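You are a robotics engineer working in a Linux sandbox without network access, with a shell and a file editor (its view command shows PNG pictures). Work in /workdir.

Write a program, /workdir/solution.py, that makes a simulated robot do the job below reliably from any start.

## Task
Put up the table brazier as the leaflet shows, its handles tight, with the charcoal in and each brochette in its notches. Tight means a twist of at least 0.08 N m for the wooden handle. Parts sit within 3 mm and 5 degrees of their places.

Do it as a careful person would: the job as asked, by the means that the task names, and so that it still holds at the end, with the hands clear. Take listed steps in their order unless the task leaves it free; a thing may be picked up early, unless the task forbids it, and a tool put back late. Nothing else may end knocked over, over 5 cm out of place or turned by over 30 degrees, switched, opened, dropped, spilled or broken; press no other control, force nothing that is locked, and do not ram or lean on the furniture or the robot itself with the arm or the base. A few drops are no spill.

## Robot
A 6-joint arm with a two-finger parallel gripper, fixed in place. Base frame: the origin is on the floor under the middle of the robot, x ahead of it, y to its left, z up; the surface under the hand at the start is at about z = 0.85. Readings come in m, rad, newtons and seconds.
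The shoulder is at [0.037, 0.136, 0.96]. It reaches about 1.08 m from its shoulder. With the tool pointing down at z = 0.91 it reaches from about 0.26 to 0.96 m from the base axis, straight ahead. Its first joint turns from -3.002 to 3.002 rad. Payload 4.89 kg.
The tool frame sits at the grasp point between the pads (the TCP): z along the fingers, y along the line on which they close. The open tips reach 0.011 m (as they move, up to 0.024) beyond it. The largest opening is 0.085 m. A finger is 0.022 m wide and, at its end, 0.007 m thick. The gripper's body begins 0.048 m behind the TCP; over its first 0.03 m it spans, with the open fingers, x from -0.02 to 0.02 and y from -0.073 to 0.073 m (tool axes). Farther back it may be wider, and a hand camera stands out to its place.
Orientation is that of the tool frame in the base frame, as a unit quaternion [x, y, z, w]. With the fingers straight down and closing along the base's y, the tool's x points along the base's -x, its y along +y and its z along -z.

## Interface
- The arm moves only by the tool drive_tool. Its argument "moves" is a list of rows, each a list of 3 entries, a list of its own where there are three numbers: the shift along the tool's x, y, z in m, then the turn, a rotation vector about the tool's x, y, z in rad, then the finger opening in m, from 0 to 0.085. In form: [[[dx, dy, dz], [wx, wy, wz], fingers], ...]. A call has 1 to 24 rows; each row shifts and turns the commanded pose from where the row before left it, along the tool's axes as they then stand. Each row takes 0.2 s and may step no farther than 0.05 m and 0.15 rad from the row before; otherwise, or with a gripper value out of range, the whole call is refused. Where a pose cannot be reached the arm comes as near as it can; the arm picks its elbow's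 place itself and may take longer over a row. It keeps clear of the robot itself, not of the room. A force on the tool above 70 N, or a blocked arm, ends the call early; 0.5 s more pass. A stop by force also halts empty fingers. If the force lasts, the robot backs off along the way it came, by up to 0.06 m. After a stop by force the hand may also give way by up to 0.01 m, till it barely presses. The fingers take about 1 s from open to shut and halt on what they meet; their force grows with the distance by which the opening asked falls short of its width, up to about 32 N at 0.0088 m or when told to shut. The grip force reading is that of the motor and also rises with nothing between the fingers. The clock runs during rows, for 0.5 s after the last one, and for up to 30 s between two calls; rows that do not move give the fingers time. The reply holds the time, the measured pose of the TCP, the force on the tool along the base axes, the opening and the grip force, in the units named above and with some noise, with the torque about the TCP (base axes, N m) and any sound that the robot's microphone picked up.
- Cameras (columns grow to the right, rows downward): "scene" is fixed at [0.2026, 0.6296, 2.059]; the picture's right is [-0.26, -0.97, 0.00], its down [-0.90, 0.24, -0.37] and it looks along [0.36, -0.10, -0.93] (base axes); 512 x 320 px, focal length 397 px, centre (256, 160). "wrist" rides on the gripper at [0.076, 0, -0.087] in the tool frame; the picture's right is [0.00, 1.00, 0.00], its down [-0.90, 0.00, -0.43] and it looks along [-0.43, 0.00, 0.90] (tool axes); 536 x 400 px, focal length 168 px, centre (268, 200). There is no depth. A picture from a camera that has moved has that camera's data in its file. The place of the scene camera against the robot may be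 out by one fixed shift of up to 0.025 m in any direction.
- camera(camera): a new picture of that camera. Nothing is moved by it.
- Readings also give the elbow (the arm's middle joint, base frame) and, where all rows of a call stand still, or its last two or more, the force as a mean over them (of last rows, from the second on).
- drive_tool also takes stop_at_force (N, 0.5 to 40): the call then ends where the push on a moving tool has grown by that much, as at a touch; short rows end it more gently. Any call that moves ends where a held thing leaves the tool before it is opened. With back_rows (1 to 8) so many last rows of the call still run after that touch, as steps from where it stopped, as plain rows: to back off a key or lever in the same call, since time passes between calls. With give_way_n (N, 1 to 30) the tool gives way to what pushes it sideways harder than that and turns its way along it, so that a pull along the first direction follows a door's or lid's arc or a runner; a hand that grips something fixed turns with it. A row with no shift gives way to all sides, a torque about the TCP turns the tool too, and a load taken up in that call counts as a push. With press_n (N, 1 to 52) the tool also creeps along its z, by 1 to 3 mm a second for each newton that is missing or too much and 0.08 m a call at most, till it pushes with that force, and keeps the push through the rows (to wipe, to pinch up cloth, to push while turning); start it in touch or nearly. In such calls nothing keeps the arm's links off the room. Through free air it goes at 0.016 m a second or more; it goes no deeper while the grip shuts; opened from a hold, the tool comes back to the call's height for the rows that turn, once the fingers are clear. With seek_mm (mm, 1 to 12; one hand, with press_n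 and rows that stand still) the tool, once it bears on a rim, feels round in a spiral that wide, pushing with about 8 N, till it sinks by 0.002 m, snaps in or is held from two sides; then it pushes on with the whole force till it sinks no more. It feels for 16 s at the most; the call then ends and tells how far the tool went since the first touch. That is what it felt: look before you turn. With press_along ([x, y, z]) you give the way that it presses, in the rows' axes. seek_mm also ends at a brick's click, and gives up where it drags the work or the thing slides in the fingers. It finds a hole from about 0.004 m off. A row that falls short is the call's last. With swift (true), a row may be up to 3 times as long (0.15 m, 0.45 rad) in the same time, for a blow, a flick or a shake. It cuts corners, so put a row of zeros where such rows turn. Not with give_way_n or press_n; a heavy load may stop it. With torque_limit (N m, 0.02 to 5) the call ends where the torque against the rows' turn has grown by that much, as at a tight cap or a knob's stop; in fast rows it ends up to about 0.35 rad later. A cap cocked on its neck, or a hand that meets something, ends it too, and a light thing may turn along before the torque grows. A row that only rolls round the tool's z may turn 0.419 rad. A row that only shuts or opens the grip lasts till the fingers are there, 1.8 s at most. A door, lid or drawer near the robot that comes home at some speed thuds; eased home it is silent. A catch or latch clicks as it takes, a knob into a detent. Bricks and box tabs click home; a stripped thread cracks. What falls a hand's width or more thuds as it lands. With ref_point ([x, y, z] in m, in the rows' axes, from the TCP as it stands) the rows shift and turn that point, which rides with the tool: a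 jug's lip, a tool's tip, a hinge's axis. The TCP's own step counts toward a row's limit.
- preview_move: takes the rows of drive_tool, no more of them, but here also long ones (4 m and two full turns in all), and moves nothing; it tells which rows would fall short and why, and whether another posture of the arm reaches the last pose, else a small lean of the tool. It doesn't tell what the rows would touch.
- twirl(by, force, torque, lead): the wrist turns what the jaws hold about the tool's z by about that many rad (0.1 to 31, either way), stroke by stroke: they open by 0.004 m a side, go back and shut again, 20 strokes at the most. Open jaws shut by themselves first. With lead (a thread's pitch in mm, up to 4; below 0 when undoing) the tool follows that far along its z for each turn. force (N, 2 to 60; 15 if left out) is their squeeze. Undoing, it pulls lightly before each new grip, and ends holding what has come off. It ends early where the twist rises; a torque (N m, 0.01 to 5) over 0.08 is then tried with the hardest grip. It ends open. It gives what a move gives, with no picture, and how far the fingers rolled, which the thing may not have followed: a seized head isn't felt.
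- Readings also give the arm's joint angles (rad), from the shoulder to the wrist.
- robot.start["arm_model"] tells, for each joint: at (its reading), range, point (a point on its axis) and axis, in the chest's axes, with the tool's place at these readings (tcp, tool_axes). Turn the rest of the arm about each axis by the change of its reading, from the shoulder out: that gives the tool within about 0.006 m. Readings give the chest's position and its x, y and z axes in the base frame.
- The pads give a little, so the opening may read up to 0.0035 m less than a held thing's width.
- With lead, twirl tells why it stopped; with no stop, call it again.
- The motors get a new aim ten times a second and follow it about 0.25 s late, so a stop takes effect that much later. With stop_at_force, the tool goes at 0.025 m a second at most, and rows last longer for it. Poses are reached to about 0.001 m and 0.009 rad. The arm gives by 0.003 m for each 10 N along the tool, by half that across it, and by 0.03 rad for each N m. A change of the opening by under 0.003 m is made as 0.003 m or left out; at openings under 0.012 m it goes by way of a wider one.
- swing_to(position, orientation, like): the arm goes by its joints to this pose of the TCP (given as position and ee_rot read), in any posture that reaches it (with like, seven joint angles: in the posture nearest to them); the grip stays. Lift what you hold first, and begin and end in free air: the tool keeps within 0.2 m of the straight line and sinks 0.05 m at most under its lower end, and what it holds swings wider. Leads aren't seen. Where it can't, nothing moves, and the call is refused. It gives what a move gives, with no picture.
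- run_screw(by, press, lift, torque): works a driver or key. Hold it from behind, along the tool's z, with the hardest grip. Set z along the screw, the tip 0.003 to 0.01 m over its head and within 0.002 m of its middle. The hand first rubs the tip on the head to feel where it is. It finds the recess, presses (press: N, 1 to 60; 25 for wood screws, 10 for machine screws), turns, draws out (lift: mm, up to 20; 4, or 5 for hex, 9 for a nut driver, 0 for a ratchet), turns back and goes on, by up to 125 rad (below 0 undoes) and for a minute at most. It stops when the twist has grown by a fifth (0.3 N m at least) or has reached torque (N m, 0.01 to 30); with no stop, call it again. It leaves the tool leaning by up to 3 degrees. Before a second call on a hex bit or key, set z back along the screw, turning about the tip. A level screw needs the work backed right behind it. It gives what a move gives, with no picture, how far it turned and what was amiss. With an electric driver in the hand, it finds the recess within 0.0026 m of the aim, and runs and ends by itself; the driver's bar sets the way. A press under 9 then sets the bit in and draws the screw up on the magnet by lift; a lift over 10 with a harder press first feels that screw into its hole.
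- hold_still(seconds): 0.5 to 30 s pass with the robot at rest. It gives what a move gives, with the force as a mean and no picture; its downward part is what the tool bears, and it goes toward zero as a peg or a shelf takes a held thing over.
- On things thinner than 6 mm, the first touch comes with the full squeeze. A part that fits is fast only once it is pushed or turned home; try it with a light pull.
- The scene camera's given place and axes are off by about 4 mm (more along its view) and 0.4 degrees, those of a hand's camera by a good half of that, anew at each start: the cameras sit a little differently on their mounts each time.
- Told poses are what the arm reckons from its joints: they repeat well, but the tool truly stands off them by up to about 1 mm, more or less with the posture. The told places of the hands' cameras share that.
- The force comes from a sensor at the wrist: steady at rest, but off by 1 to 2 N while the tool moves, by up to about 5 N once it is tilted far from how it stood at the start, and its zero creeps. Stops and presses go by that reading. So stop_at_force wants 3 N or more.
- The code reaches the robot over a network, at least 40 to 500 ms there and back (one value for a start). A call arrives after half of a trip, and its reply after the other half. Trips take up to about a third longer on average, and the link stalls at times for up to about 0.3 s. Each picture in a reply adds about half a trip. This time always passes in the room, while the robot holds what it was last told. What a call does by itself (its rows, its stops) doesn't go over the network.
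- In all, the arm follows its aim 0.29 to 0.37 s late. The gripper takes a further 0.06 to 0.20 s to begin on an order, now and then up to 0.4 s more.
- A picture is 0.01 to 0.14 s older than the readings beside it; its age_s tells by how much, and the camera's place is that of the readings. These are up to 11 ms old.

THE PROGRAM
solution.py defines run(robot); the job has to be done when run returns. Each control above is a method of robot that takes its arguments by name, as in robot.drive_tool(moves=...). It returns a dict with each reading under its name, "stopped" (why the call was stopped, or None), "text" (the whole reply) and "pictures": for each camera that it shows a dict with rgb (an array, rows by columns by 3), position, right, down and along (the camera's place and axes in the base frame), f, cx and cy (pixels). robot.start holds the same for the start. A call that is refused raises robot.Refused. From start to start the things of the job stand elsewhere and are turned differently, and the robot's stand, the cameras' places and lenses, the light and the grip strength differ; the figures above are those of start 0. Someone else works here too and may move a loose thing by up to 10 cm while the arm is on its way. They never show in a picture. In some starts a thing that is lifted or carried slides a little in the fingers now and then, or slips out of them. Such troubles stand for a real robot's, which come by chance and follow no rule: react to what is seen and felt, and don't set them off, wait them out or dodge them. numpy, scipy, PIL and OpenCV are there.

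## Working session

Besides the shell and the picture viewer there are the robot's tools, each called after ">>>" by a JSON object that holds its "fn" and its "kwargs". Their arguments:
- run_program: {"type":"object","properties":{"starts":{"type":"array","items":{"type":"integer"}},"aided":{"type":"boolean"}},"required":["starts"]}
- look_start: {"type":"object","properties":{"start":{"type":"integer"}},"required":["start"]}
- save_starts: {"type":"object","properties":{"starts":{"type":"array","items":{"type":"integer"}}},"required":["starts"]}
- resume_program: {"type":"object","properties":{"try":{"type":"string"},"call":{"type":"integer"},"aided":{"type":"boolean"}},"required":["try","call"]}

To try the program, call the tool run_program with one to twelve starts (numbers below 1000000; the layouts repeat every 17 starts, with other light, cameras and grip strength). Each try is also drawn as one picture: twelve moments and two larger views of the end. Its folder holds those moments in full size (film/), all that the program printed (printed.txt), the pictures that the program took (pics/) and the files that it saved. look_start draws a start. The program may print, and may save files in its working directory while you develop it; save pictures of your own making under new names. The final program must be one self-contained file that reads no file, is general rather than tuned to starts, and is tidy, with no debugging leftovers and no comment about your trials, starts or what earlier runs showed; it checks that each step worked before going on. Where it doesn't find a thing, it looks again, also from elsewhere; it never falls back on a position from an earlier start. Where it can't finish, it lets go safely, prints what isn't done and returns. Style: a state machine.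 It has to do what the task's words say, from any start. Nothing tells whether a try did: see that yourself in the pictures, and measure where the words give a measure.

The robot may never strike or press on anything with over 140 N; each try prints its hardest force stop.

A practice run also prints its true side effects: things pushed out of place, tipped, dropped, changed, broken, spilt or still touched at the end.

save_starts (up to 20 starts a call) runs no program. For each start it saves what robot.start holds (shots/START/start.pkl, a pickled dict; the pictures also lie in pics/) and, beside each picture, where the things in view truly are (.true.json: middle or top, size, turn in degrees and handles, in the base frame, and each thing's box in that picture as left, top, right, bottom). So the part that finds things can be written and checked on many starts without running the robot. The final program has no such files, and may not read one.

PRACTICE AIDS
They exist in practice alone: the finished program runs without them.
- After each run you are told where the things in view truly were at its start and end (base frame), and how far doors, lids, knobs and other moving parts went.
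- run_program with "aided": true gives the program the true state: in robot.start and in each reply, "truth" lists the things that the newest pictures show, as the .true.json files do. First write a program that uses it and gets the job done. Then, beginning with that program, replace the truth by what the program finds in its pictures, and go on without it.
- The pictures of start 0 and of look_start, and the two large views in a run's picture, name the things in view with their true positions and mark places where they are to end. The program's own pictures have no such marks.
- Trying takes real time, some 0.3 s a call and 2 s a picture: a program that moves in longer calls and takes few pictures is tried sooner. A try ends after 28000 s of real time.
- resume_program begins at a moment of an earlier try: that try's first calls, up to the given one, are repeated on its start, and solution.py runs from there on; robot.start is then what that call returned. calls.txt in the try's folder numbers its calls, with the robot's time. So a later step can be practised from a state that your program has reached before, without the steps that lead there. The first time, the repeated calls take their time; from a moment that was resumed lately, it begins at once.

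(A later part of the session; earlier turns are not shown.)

```bash
cd /workdir && ls -la . src dev && wc -l src/*.py && cat src/00_head.py src/10_shape.py src/20_models.py
```

```text
.:
total 84
drwxr-xr-x  9 agent agent  4096 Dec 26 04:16 .
drwxr-xr-x 22 root  root   4096 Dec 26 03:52 ..
drwxr-xr-x  2 agent agent  4096 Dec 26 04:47 dev
drwxr-xr-x  2 agent agent  4096 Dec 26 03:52 pics
drwxr-xr-x 22 agent agent  4096 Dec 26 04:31 runs
drwxr-xr-x 19 agent agent  4096 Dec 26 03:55 shots
-rw-r--r--  1 agent agent 43342 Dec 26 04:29 solution.py
drwxr-xr-x  2 agent agent  4096 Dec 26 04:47 src
drwxr-xr-x  3 agent agent  4096 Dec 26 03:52 start0
drwxr-xr-x  2 agent agent  4096 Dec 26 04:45 v

dev:
total 140
drwxr-xr-x 2 agent agent 4096 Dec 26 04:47 .
drwxr-xr-x 9 agent agent 4096 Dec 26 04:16 ..
-rw-r--r-- 1 agent agent 2549 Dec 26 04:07 base.py
-rwxr-xr-x 1 agent agent  168 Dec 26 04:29 build.sh
-rw-r--r-- 1 agent agent 2977 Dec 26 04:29 collect.py
-rw-r--r-- 1 agent agent 1054 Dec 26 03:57 e1.py
-rw-r--r-- 1 agent agent 2142 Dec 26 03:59 e2.py
-rw-r--r-- 1 agent agent 3112 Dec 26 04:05 e3.py
-rw-r--r-- 1 agent agent  662 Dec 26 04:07 e4.py
-rw-r--r-- 1 agent agent 1337 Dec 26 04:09 e5.py
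-rw-r--r-- 1 agent agent  633 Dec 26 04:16 e6.py
-rw-r--r-- 1 agent agent 4296 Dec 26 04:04 fitdims.py
-rw-r--r-- 1 agent agent  864 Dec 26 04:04 g1.pkl
-rw-r--r-- 1 agent agent 1435 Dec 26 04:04 g1.py
-rw-r--r-- 1 agent agent 3487 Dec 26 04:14 g2.py
-rw-r--r-- 1 agent agent 2161 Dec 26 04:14 g3.py
-rw-r--r-- 1 agent agent 2122 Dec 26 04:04 geo.py
-rw-r--r-- 1 agent agent 1413 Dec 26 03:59 kin.py
-rw-r--r-- 1 agent agent 2168 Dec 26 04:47 lib.py
-rwxr-xr-x 1 agent agent  215 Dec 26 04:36 par.sh
-rw-r--r-- 1 agent agent 1067 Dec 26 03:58 show.py
-rw-r--r-- 1 agent agent  660 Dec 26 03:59 t1.py
-rw-r--r-- 1 agent agent 1157 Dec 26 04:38 t10.py
-rw-r--r-- 1 agent agent  385 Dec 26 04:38 t11.py
-rw-r--r-- 1 agent agent  787 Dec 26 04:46 t12.py
-rw-r--r-- 1 agent agent 1042 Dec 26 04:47 t13.py
-rw-r--r-- 1 agent agent  519 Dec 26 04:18 t2.py
-rw-r--r-- 1 agent agent 1018 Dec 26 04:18 t3.py
-rw-r--r-- 1 agent agent  665 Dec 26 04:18 t4.py
-rw-r--r-- 1 agent agent 1331 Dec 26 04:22 t5.py
-rw-r--r-- 1 agent agent  711 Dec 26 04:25 t6.py
-rw-r--r-- 1 agent agent 1187 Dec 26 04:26 t7.py
-rw-r--r-- 1 agent agent  761 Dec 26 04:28 t8.py
-rw-r--r-- 1 agent agent 1863 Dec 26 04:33 t9.py

src:
total 84
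drwxr-xr-x 2 agent agent  4096 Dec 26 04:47 .
drwxr-xr-x 9 agent agent  4096 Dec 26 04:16 ..
-rw-r--r-- 1 agent agent  2390 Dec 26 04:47 00_head.py
-rw-r--r-- 1 agent agent  5352 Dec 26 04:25 10_shape.py
-rw-r--r-- 1 agent agent  4969 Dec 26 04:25 20_models.py
-rw-r--r-- 1 agent agent  7033 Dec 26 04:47 30_vision.py
-rw-r--r-- 1 agent agent  6007 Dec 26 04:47 40_kinds.py
-rw-r--r-- 1 agent agent  3660 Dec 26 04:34 50_room.py
-rw-r--r-- 1 agent agent  7728 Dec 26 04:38 55_search.py
-rw-r--r-- 1 agent agent 10067 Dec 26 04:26 60_arm.py
-rw-r--r-- 1 agent agent  6889 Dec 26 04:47 70_site.py
-rw-r--r-- 1 agent agent  5193 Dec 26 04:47 80_plan.py
   93 src/00_head.py
  109 src/10_shape.py
  109 src/20_models.py
  134 src/30_vision.py
  130 src/40_kinds.py
   76 src/50_room.py
  146 src/55_search.py
  205 src/60_arm.py
  135 src/70_site.py
  100 src/80_plan.py
 1237 total
"""Puts up the table brazier: pan, grate, charcoal, end plates, sides, handles, brochettes.

Every part has a small solid model. Its edges are fitted to pictures of the hand camera:
on the table before it is taken, in the fingers before it is set down, and in its place
afterwards. Grasps and paths are chosen against a height map of all that has been seen.
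Lengths are in metres, but the solids of the models are written in millimetres.
"""
import collections
import enum
import functools
import itertools
import math

import cv2
import numpy as np
from scipy.linalg import block_diag
from scipy.spatial import ConvexHull
from scipy.spatial.transform import Rotation

MM = 0.001
DEG = math.pi / 180
EX, EY, EZ = np.eye(3)
HOME = np.eye(4)


# ---------------------------------------------------------------- poses (4 x 4 matrices)

def norm(vectors):
    return np.linalg.norm(vectors, axis=-1)


def unit(vectors):
    vectors = np.asarray(vectors, float)
    return vectors / np.maximum(norm(vectors), 1e-12)[..., None]


def pose(position=(0, 0, 0), axes=None):
    matrix = np.eye(4)
    matrix[:3, 3] = position
    if axes is not None:
        matrix[:3, :3] = axes
    return matrix


def shift(x=0.0, y=0.0, z=0.0):
    return pose((x, y, z))


def nudge(twist):
    """The pose made of a shift and a rotation vector."""
    return pose(twist[:3], cv2.Rodrigues(np.array(twist[3:], float))[0])


def turn(axis, angle):
    return nudge((0, 0, 0, *(unit(axis) * angle)))


def inverse(matrix):
    return pose(-matrix[:3, :3].T @ matrix[:3, 3], matrix[:3, :3].T)


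def carry(matrix, points):
    return np.asarray(points) @ matrix[:3, :3].T + matrix[:3, 3]


def between(first, second):
    """Shift and rotation vector that lead from one pose to another, in the first one's axes."""
    step = inverse(first) @ second
    return np.r_[step[:3, 3], Rotation.from_matrix(step[:3, :3]).as_rotvec()]


def blend(first, second, share):
    return first @ nudge(share * between(first, second))


def raised(matrix, height):
    return shift(z=height) @ matrix


def heading(vector):
    return math.atan2(vector[1], vector[0])


def angle_between(first, second):
    return math.acos(np.clip(unit(first) @ unit(second), -1, 1))


def spins(count):
    """Evenly spread turns about z."""
    return [turn(EZ, 2 * math.pi * k / count) for k in range(count)]


DOWNWARD = turn(EY, math.pi)


# ---------------------------------------------------------------- solid models

def box(xs, ys, zs):
    """Corner points of a box given by its ranges in millimetres."""
    return np.array(list(itertools.product(xs, ys, zs)), float) * MM


def lathe(profile, centre=(0, 0), sides=24):
    """Points of a convex body of revolution about z; profile holds (radius, z) in millimetres."""
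    angles = np.arange(sides) * 2 * math.pi / sides
    return np.array([(centre[0] + r * math.cos(a), centre[1] + r * math.sin(a), z)
                     for r, z in profile for a in angles]) * MM


def hull(*solids):
    return np.vstack(solids)


def mirrored(solids, xs=(1, -1), ys=(1, -1)):
    return [points * (sx, sy, 1) for sx in xs for sy in ys for points in solids]


class Shape:
    """A rigid thing made of convex solids; marks are closed lines on it, each with its normal."""

    def __init__(self, solids, marks=()):
        self.solids = list(solids)
        self.marks = list(marks)
        self.hulls = [ConvexHull(points) for points in self.solids]
        self.planes = [np.unique(solid.equations.round(7), axis=0) for solid in self.hulls]
        self.bounds = [(points.mean(0), norm(points - points.mean(0)).max()) for points in self.solids]
        self.corners = np.vstack(self.solids)
        self.middle = (self.corners.min(0) + self.corners.max(0)) / 2
        self.radius = norm(self.corners - self.middle).max()

    def edges(self):
        """Points along all edges: place, direction, the normals of both faces, and if it is sharp."""
        lines = []
        for points, solid in zip(self.solids, self.hulls):
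            for face, neighbours in enumerate(solid.neighbors):
                for k, other in enumerate(neighbours):
                    one, two = solid.equations[face, :3], solid.equations[other, :3]
                    if other > face and one @ two < 0.9999:
                        lines.append((*points[np.delete(solid.simplices[face], k)], one, two, one @ two < 0.8))
        for line, normal in self.marks:
            lines += [(a, b, normal, normal, True) for a, b in zip(line, np.roll(line, -1, axis=0))]
        rows = []
        for a, b, one, two, sharp in lines:
            count = round(norm(b - a) / (2 * MM) + 0.2)
            rows += [(*(a + (i + 0.5) / count * (b - a)), *unit(b - a), *one, *two, sharp) for i in range(count)]
        rows = np.array(rows)
        points, one, two = rows[:, :3], rows[:, 6:9], rows[:, 9:12]
        sunk = points - 0.05 * MM * unit(one + two)
        rows = rows[(self.depth(sunk + 0.15 * MM * one) < 0) & (self.depth(sunk + 0.15 * MM * two) < 0)]
        return rows[:, :3], rows[:, 3:6], rows[:, 6:9], rows[:, 9:12], rows[:, 12] > 0

    def skin(self):
        """Points spread over the surface, the closer the smaller a solid is."""
        found = []
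        for points, solid, (_, radius) in zip(self.solids, self.hulls, self.bounds):
            spacing = np.clip(radius / 4, 4 * MM, 9 * MM)
            spread = [points]
            for a, b, c in points[solid.simplices]:
                n = math.ceil(max(norm(b - a), norm(c - a), norm(c - b)) / spacing * 1.5)
                spread.append([a + (b - a) * i / n + (c - a) * j / n for i in range(n + 1) for j in range(n + 1 - i)])
            spread = np.vstack(spread)
            first = np.unique(np.floor(spread / spacing), axis=0, return_index=True)[1]
            found.append(spread[np.union1d(first, np.arange(len(points)))])
        found = np.vstack(found)
        return found[self.depth(found) < 0.5 * MM]

    def depth(self, points):
        """How deep the points lie in the thing; below zero, about how far they are from it."""
        return np.max([-(points @ p[:, :3].T + p[:, 3]).max(1) for p in self.planes], axis=0)

    def hides(self, eye, points, margin=-0.05 * MM):
        """Which of the points the thing, grown by the margin, hides from the eye."""
        rays = points - eye
        ways = unit(rays)
        hidden = np.zeros(len(points), bool)

        def passing(middle, radius):
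            offset = middle - eye
            return offset @ offset - (ways @ offset) ** 2 < (radius + 2 * max(margin, 0)) ** 2

        if not passing(self.middle, self.radius).any():
            return hidden
        for planes, bound in zip(self.planes, self.bounds):
            near = np.flatnonzero(passing(*bound) & ~hidden)
            if len(near):
                slope = rays[near] @ planes[:, :3].T
                slope[np.abs(slope) < 1e-12] = 1e-12
                at = (margin - planes[:, :3] @ eye - planes[:, 3]) / slope
                enter, leave = np.where(slope < 0, at, 0).max(1), np.where(slope > 0, at, 1).min(1)
                hidden[near] = np.maximum(enter, 0) < np.minimum(leave, 1)
        return hidden

    def shown(self, eye):
        """The edge points that show from the eye, their directions, and which of them are outline."""
        points, ways, one, two, sharp = self.edges
        first, second = (one * (eye - points)).sum(1) > 0, (two * (eye - points)).sum(1) > 0
        outline = first != second
        index = np.flatnonzero(outline | (first & second & sharp))
        index = index[~self.hides(eye, points[index])]
        return points[index], ways[index], outline[index]


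# ---------------------------------------------------------------- the hand

WIDE_OPEN = 0.085
PAD_HALF_WIDTH = 11 * MM
CAMERA_MOUNT = pose((0.076, 0, -0.088), [(0, -0.9022, -0.4313), (1, 0, 0), (0, -0.4313, 0.9022)])


def fingertip(opening):
    """How far the tips reach beyond the TCP; the fingers swing on links as they open."""
    link = 57.15 * MM
    return 24.3 * MM - link + math.sqrt(link ** 2 - (opening / 2 - 5.5 * MM) ** 2)


@functools.cache
def hand_shape(millimetres, whole):
    y, tip = millimetres / 2, fingertip(millimetres * MM) / MM
    finger = [box((-11, 11), (y, y + 7.5), (tip - 37.5, tip)),
              hull(box((-11, 11), (y + 2, y + 9), (tip - 17,)), box((-14, 14), (y + 1, y + 18), (tip - 36, tip - 48))),
              hull(box((-20, 20), (y + 1, y + 20), (tip - 39,)), box((-20, 20), (8, 72), (-60, -80)))]
    solids = mirrored(finger, xs=(1,)) + [box((-22, 22), (-40, 40), (-85, -48))]
    if whole:
        solids += [lathe([(42, -82), (42, -200)], sides=12), box((-62, -30), (-22, 22), (-122, -84)),
                   box((62, 102), (-15, 15), (-122, -80))]
    return Shape(solids)


def hand(opening, whole=True):
    """The gripper at this opening: whole, or only as much of it as its own camera sees."""
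    return hand_shape(round(float(np.clip(opening, 0, WIDE_OPEN)) / MM), whole)


# ---------------------------------------------------------------- the board and what stands round it

TABLE_HEIGHT = 0.85
BOARD_THICKNESS = 12 * MM
BOARD = Shape([box((-120, 109), (-469, 469), (-12, 0))])
FITTINGS = Shape([box((x - 2, x + 2), (-460, -238), (0, 23)) for x in (-5, 96)]
                 + mirrored([box((-92, -44), (200, 216), (0, 11)), box((93, 108), (167, 215), (0, 11)),
                             box((93, 108), (25, 73), (0, 11))], xs=(1,)))
LEAFLET = hull(box((122, 450), (314, 756), (-12,)), box((269, 450), (314, 756), (256,)))
MILL = [lathe([(150, -12), (150, 230)], (330, 200)), box((142, 200), (175, 220), (-12, 112))]
CLUTTER = Shape([LEAFLET, *MILL, box((200, 450), (-900, 20), (-12, 450)), box((250, 450), (0, 320), (-12, 380)),
                 box((-60, 200), (-900, -488), (-12, 70)), box((-120, 200), (-900, -650), (-12, 260)),
                 box((-450, 200), (730, 900), (-12, 100))])


# ---------------------------------------------------------------- the brazier's parts

FRAME_HEIGHT = 30 * MM
POST = [box((46.2, 55.8), (111.1, 120.4), (0, 42)), box((44.7, 55.8), (109.3, 120.4), (-30, -3)),
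        box((54.5, 55.8), (101.1, 111.1), (0, 42)), box((44.5, 46.3), (101.1, 111.1), (0, 42)),
        box((36, 46.2), (119.5, 120.4), (0, 42)), box((36, 46.2), (109.5, 111.6), (0, 42))]
STUD = [box((-16, 16), (120.4, 175.5), (-3, 0)), lathe([(3.2, 0), (3.2, 14)], (0, 160), 12)]
FRAME = Shape([box((-55.8, 55.8), (-120.4, 120.4), (-3, 0))] + mirrored(POST) + mirrored(STUD, xs=(1,)))

PAN = Shape([box((-105, 105), (-42.5, 42.5), (0, 3))]
            + mirrored([box((-105, 105), (39.5, 42.5), (3, 16))], xs=(1,))
            + mirrored([box((102, 105), (-39.5, 39.5), (3, 16))], ys=(1,)))

RINGS = [(x, y) for y in (-23.5, 23.5) for x in (-68, 0, 68)]
GRATE = Shape([box((-105, 105), (-42.5, 42.5), (0, 4)), box((-20, 20), (-2, 2), (4, 22))],
              [(lathe([(r, 8.5)], centre, 32), EZ) for centre in RINGS for r in (15.5, 18.5)])

BRIQUETTE = Shape([lathe([(14, -10.5), (14, 7.5), (12.7, 10.5)])])

HANDLE = Shape([lathe([(11, -26), (11, -10)]), lathe([(11, -10), (15, -2), (15, 17.3), (12.5, 20)])],
               [(lathe([(4.5, -26)], sides=12), -EZ)])

BROCHETTE = Shape([lathe([(10.5, -36), (10.5, 38), (7, 43), (7, -41)], sides=12),
                   lathe([(5.3, -113), (6.7, -106), (6.7, -64), (5, -59.5)], sides=16),
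                   lathe([(1.8, -59.5), (1.8, -41)], sides=8), lathe([(1.8, 43), (1.8, 63), (0.6, 69)], sides=8)])

NOTCHES = (-85, -51, -17, 17, 51, 85)


def diamonds(count, pitch):
    corners = np.array([(-5, 1.5, 22), (0, 1.5, 30), (5, 1.5, 22), (0, 1.5, 14)])
    return [((corners * (1, side, 1) + ((k - (count - 1) / 2) * pitch, 0, 0)) * MM, side * EY)
            for k in range(count) for side in (1, -1)]


def teeth():
    def flanks(half_gap):
        return zip([-109.5] + [x + half_gap for x in NOTCHES], [x - half_gap for x in NOTCHES] + [109.5])

    return [hull(box(foot, (-1.5, 1.5), (53.5,)), box(top, (-1.5, 1.5), (60,)))
            for foot, top in zip(flanks(2.7), flanks(8))]


END_PLATE = Shape([box((-44.5, 44.5), (-1.5, 1.5), (0, 60))], diamonds(3, 20))
SIDE = Shape([box((-109.5, 109.5), (-1.5, 1.5), (0, 53.5))] + teeth(), diamonds(9, 21))


class Thing:
    """A shape at a pose in the base frame."""

    def __init__(self, shape, at):
        self.shape = shape
        self.pose = at

    @property
    def middle(self):
        return carry(self.pose, self.shape.middle)

    def hides(self, eye, points, margin):
        back = inverse(self.pose)
        return self.shape.hides(carry(back, eye), carry(back, points), margin)
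```

```bash
cd /workdir && cat src/30_vision.py src/40_kinds.py
```

```text
# ---------------------------------------------------------------- pictures and edge fits

class View:
    """A picture with its camera's pose, and the hand as it stood in it."""

    def __init__(self, picture, correction=HOME, gripper=None):
        axes = Rotation.from_matrix(np.array([picture[k] for k in ("right", "down", "along")]).T).as_matrix()
        self.told = pose(picture["position"], axes)
        self.camera = self.told @ correction
        self.gripper = gripper
        self.focal = picture["f"]
        self.centre = np.array([picture["cx"], picture["cy"]]) - 0.5
        self.image = cv2.GaussianBlur(np.asarray(picture["rgb"], np.float32), (0, 0), 0.6)
        self.size = np.array(self.image.shape[1::-1])
        self.grain = np.percentile(norm(self.image[:, 1:] - self.image[:, :-1]), 40)

    @property
    def eye(self):
        return self.camera[:3, 3]

    def pixels(self, points):
        """Where points of the base frame show, and which of them lie in the picture."""
        local = carry(inverse(self.camera), points)
        spots = local[..., :2] / np.maximum(local[..., 2:], 1e-6) * self.focal + self.centre
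        return spots, ((spots > 3) & (spots < self.size - 4)).all(-1)

    def sample(self, image, spots, method=cv2.INTER_LINEAR):
        return cv2.remap(image, spots.astype(np.float32), None, method, borderMode=cv2.BORDER_REPLICATE)

    def sees(self, points, others=()):
        """Which points lie in the picture, hidden neither by the hand nor by the other things."""
        free = self.pixels(points)[1]
        blockers = [(thing, 0.3 * MM) for thing in others] + [(self.gripper, 0.8 * MM)] * bool(self.gripper)
        for thing, margin in blockers:
            if free.any():
                free[free] = ~thing.hides(self.eye, points[free], margin)
        return free

    def strength(self, contrast):
        """A contrast across an edge on a scale from 0 (grain) to 1 (plain edge)."""
        return np.clip((contrast - self.grain) / (12 + 2 * self.grain), 0, 1)

    def nearest_edges(self, spots, normals, reach):
        """How far along each normal the likeliest edge lies, in pixels, and how strong it is."""
        steps = np.arange(-reach - 1, reach + 1.01, 0.5)
        lines = spots[:, None] + steps[:, None] * normals[:, None]
        aside = normals[:, None, ::-1] * (-1, 1)
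        profile = sum(self.sample(self.image, lines + k * aside, cv2.INTER_CUBIC) for k in (-1, 0, 1)) / 3
        slope = norm(profile[:, 2:] - profile[:, :-2])
        before, here, after = slope[:, :-2], slope[:, 1:-1], slope[:, 2:]
        merit = np.sqrt(here) * (here >= before) * (here >= after) * np.exp(-(steps[2:-2] / reach) ** 2)
        best = np.arange(len(spots)), merit.argmax(1)
        bend = np.minimum(before[best] - 2 * here[best] + after[best], -1e-6)
        offsets = steps[2:-2][best[1]] + np.clip(0.25 * (before[best] - after[best]) / bend, -0.5, 0.5)
        return offsets, self.strength(here[best]) * (merit[best] > 0)


class Tracing:
    """The edges of a shape that show in one view, to be laid over the picture."""

    def __init__(self, shape, at, view, others):
        self.view = view
        points, ways, outline = shape.shown(carry(inverse(at), view.eye))
        free = view.sees(carry(at, points), others)
        self.points, self.ways, self.outline = points[free], ways[free], outline[free]
        self.share = free.mean() if len(free) else 0.0

    def compare(self, at, reach):
        """Offsets to the picture's edges, their weights, and how the offsets change with the points."""
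        view = self.view
        relative = inverse(view.camera) @ at
        local = carry(relative, self.points)
        depth = np.maximum(local[:, 2:], 0.01)
        ways = self.ways @ relative[:3, :3].T
        along = (ways[:, :2] - local[:, :2] * ways[:, 2:] / depth) * view.focal / depth
        normals = unit(along)[:, ::-1] * (-1, 1)
        offsets, strengths = view.nearest_edges(local[:, :2] / depth * view.focal + view.centre, normals, reach)
        lengths = np.minimum(norm(along) * 2 * MM, 2.5)
        pull = np.c_[normals, -(normals * local[:, :2]).sum(1) / depth[:, 0]] * view.focal / depth
        return offsets, strengths, lengths, pull, local, relative

    def support(self, at):
        """How much of the traced edges the picture bears out, and how long they are in pixels."""
        offsets, strengths, lengths = self.compare(at, 2)[:3]
        weights = lengths * np.where(self.outline, 1, 0.3)
        return weights @ (strengths * np.exp(-(offsets / 1.1) ** 2)) / weights.sum(), weights.sum()


def tracings(shape, at, views, others):
    traced = [Tracing(shape, at, view, others) for view in views]
    return [tracing for tracing in traced if len(tracing.points) >= 8]


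def support(shape, at, views, others=()):
    """The share of a shape's edges that the views bear out."""
    results = np.array([tracing.support(at) for tracing in tracings(shape, at, views, others)]).reshape(-1, 2)
    return results[:, 0] @ results[:, 1] / (results[:, 1].sum() + 10)


def belief(shifts, turns, about=HOME):
    """How firmly a pose is held to its prior, from standard deviations in millimetres and degrees
    along the axes of a pivot, which is given in the pose's own axes."""
    axes = about[:3, :3].T
    at_pivot = np.block([[axes, axes @ np.cross(np.eye(3), about[:3, 3]).T], [np.zeros((3, 3)), axes]])
    scaled = at_pivot / np.r_[np.broadcast_to(shifts, 3) * MM, np.broadcast_to(turns, 3) * DEG][:, None]
    return scaled.T @ scaled


def fit(shape, start, views, others, firmness, reaches=(5, 3, 2, 1.5), prior=None, recalibrate=False):
    """The pose near the start that lays the shape's edges on those of the views.

    With recalibrate, the camera's place on its mount is fitted too and the views are corrected.
    """
    at, prior = start, start if prior is None else prior
    stiffness = block_diag(firmness, belief(4, 0.5) if recalibrate else belief(1e-3, 1e-4))
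    for reach in reaches:
        traced = tracings(shape, at, views, others)
        for _ in range(3 if traced else 0):
            remount = between(views[0].told, views[0].camera) * recalibrate
            matrix, vector = stiffness, -stiffness @ np.r_[between(prior, at), remount]
            for tracing in traced:
                offsets, strengths, lengths, pull, local, relative = tracing.compare(at, reach)
                own = pull @ relative[:3, :3]
                rows = np.c_[own, np.cross(tracing.points, own), -pull, -np.cross(local, pull)]
                weights = strengths * lengths * np.where(tracing.outline, 0.3, 0.15) / (1 + (offsets / (0.35 * reach)) ** 2)
                matrix = matrix + rows.T @ (rows * weights[:, None])
                vector = vector + rows.T @ (weights * offsets)
            step = np.linalg.solve(matrix, vector)
            at = at @ nudge(step[:6])
            for view in views if recalibrate else ():
                view.camera = view.camera @ nudge(step[6:])
    return at


# ---------------------------------------------------------------- kinds of parts

# Colours as ranges of log(red / green), log(blue / green) and log(green), each less that of the table.
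ANY = (-9, 9)
STEEL = ((-0.15, 0.08), (-0.07, 0.22), ANY)
SOOT = ((-0.08, 0.08), (-0.07, 0.14), (-9, -0.5))
RUST = ((0.13, 0.34), (-0.3, 0.02), (-9, -0.45))
ENAMEL = ((-9, -0.06), (-0.45, 0.05), ANY)
WOOD = ((0.17, 0.37), (-0.55, -0.22), ANY)
MINCE = ((0.35, 9), (-0.2, 0.05), ANY)
POULTRY = ((0.0, 0.37), (-9, -0.43), (-0.55, 9))
PEPPER = ((-9, -0.22), (-9, -0.33), ANY)

LYING = turn(EY, 90 * DEG)
Grasp = collections.namedtuple("Grasp", "tool width cost lean")
Kind = collections.namedtuple("Kind", "name count shape paint attitudes homes twins grasps round")


def attitudes(rest, period=0, step=1):
    return [turn(EZ, yaw * DEG) @ rest for yaw in np.arange(0, max(period, step), step)]


def pinches(bite, width, leans, cost=0.0):
    """Grasps whose lowest fingertip corner stands at the bite's origin. The fingers come down the bite's
    z and close along its y; they lean about that line, with the camera on either side."""
    tip = fingertip(width)
    for lean in leans:
        for side, half_turn in itertools.product((1, -1) if lean else (1,), spins(2)):
            angle = side * lean * DEG
            corner = carry(turn(EY, angle), (-side * PAD_HALF_WIDTH, 0, 0))
            tool = shift(-corner[0] * 0.7 * min(lean / 30, 1), 0, -corner[2]) @ turn(EY, angle) @ shift(z=-tip)
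            yield Grasp(bite @ tool @ half_turn, width, cost + lean / 30, lean)


def spot(x, y, z, yaw=0):
    """A pose from millimetres and degrees."""
    return shift(x * MM, y * MM, z * MM) @ turn(EZ, yaw * DEG)


def from_above(x, y, z):
    return spot(x, y, z) @ DOWNWARD


def pan_grasps():
    for x in (0, -20, 20, -40, 40):
        yield from pinches(from_above(x, 41, 5.5), 3 * MM, (0, 10, 20, 30, 40), abs(x) / 40)
    for y in (0, -20, 20):
        yield from pinches(from_above(103.5, y, 5.5) @ turn(EZ, 90 * DEG), 3 * MM, (0, 15, 30, 40), 3 + abs(y) / 40)


def grate_grasps():
    yield from pinches(from_above(0, 0, 10.5), 4 * MM, (0, 10, 20, 30, 40))


def briquette_grasps():
    yield from pinches(from_above(0, 0, -3.5), 28 * MM, (0, 10, 20, 32, 45, 58))
    yield from pinches(from_above(0, 0, -7), 28 * MM, (35, 45, 55), 2)


def plate_grasps(offsets):
    for x in offsets:
        yield from pinches(from_above(x, 0, 42), 3 * MM, (0, 10, 20, 30, 40), abs(x) / 30)


def handle_grasps():
    yield from pinches(from_above(0, 0, -2), 30 * MM, (0, 3, 6, 35, 45, 55))


def brochette_grasps():
    for z, cost in ((-75, 0), (-86, 0.3), (-98, 0.8)):
        for depth, extra in ((7.5, 0), (4, 0.7)):
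            bite = shift(z=z * MM) @ inverse(LYING) @ from_above(0, 0, -depth)
            yield from pinches(bite, 13.4 * MM, (0, 15, 30), cost + extra)


def brochette_kind(name, colour):
    paint = [(box((0,), (0,), range(-34, 35, 17)), colour), (box((0,), (0,), (-104, -86, -68)), WOOD)]
    rack = [spot(45.5, -252 - 39 * k, 16) @ LYING for k in range(6)]
    return Kind(name, 2, BROCHETTE, paint, attitudes(LYING, 360, 3), rack, spins(24), list(brochette_grasps()), True)


def plate_kind(name, shape, painted, holders, offsets):
    rests = attitudes(HOME, 180, 3) + attitudes(turn(EX, 90 * DEG), 360, 4)
    paint = [(box(painted, (0,), (36, 48)), ENAMEL)]
    return Kind(name, 2, shape, paint, rests, holders, spins(2), list(plate_grasps(offsets)), False)


ASH_PAN = Kind("ash pan", 1, PAN, [(box((-85, -40, 0, 40, 85), (-25, 25), (3,)), STEEL)],
               attitudes(HOME, 180, 3), [], spins(2), list(pan_grasps()), False)
FIRE_GRATE = Kind("grate", 1, GRATE, [(box((-100, -68, -34, 0, 34, 68, 100), (-39, 0, 39), (4,)), RUST)],
                  attitudes(HOME, 180, 3), [], spins(2), list(grate_grasps()), False)
CHARCOAL = Kind("briquette", 6, BRIQUETTE, [(box((-6, 6), (-6, 6), (-4, 4)), SOOT)],
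                attitudes(HOME) + attitudes(LYING, 180, 15), [], spins(24), list(briquette_grasps()), True)
END = plate_kind("end plate", END_PLATE, (-34, -12, 12, 34), [spot(-68, y, 0) for y in (-208, 208)], (0, -15, 15))
NOTCHED_SIDE = plate_kind("notched side", SIDE, (-98, -60, -20, 20, 60, 98),
                          [spot(100.5, y, 0, 90) for y in (-120, 120)], (0, -34, 34, -68, 68))
KNOB = Kind("handle", 2, HANDLE, [(box((-5, 5), (-5, 5), (-18, 12)), WOOD)],
            [HOME, DOWNWARD] + attitudes(LYING, 360, 12), [], spins(24), list(handle_grasps()), True)
KEFTA = brochette_kind("kefta brochette", MINCE)
CHICKEN = brochette_kind("chicken brochette", POULTRY)
PEPPERS = brochette_kind("pepper brochette", PEPPER)
KINDS = (NOTCHED_SIDE, END, KEFTA, PEPPERS, CHICKEN, FIRE_GRATE, ASH_PAN, CHARCOAL, KNOB)

# The leaflet's steps: a kind of part and its seat in the frame's axes.
Step = collections.namedtuple("Step", "kind seat")
STEPS = ([Step(ASH_PAN, spot(0, 0, 0, 90)), Step(FIRE_GRATE, spot(0, 0, 16, 90))]
         + [Step(CHARCOAL, spot(-y, x, 30.5)) for x, y in RINGS]
         + [Step(END, spot(0, y, 0)) for y in (115.5, -115.5)]
         + [Step(NOTCHED_SIDE, spot(x, 0, 0, 90)) for x in (50.5, -50.5)]
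         + [Step(KNOB, spot(0, y, 26)) for y in (160, -160)]
         + [Step(kind, spot(0, y, 55.3) @ LYING)
            for kind, y in zip((KEFTA, CHICKEN, PEPPERS, PEPPERS, CHICKEN, KEFTA), NOTCHES)])


class Part(Thing):
    """A loose part; step is the leaflet's step that it has been set in place for, if any."""

    def __init__(self, kind, at):
        super().__init__(kind.shape, at)
        self.kind = kind
        self.step = None

    def misfit(self, place):
        """By how far and by what angle the part is off a place, whichever way round it may sit."""
        distance = norm(self.middle - carry(place, self.shape.middle))
        if self.kind.round:
            return distance, angle_between(self.pose[:3, 2], place[:3, 2])
        return distance, min(norm(between(self.pose @ twin, place)[3:]) for twin in self.kind.twins)
```

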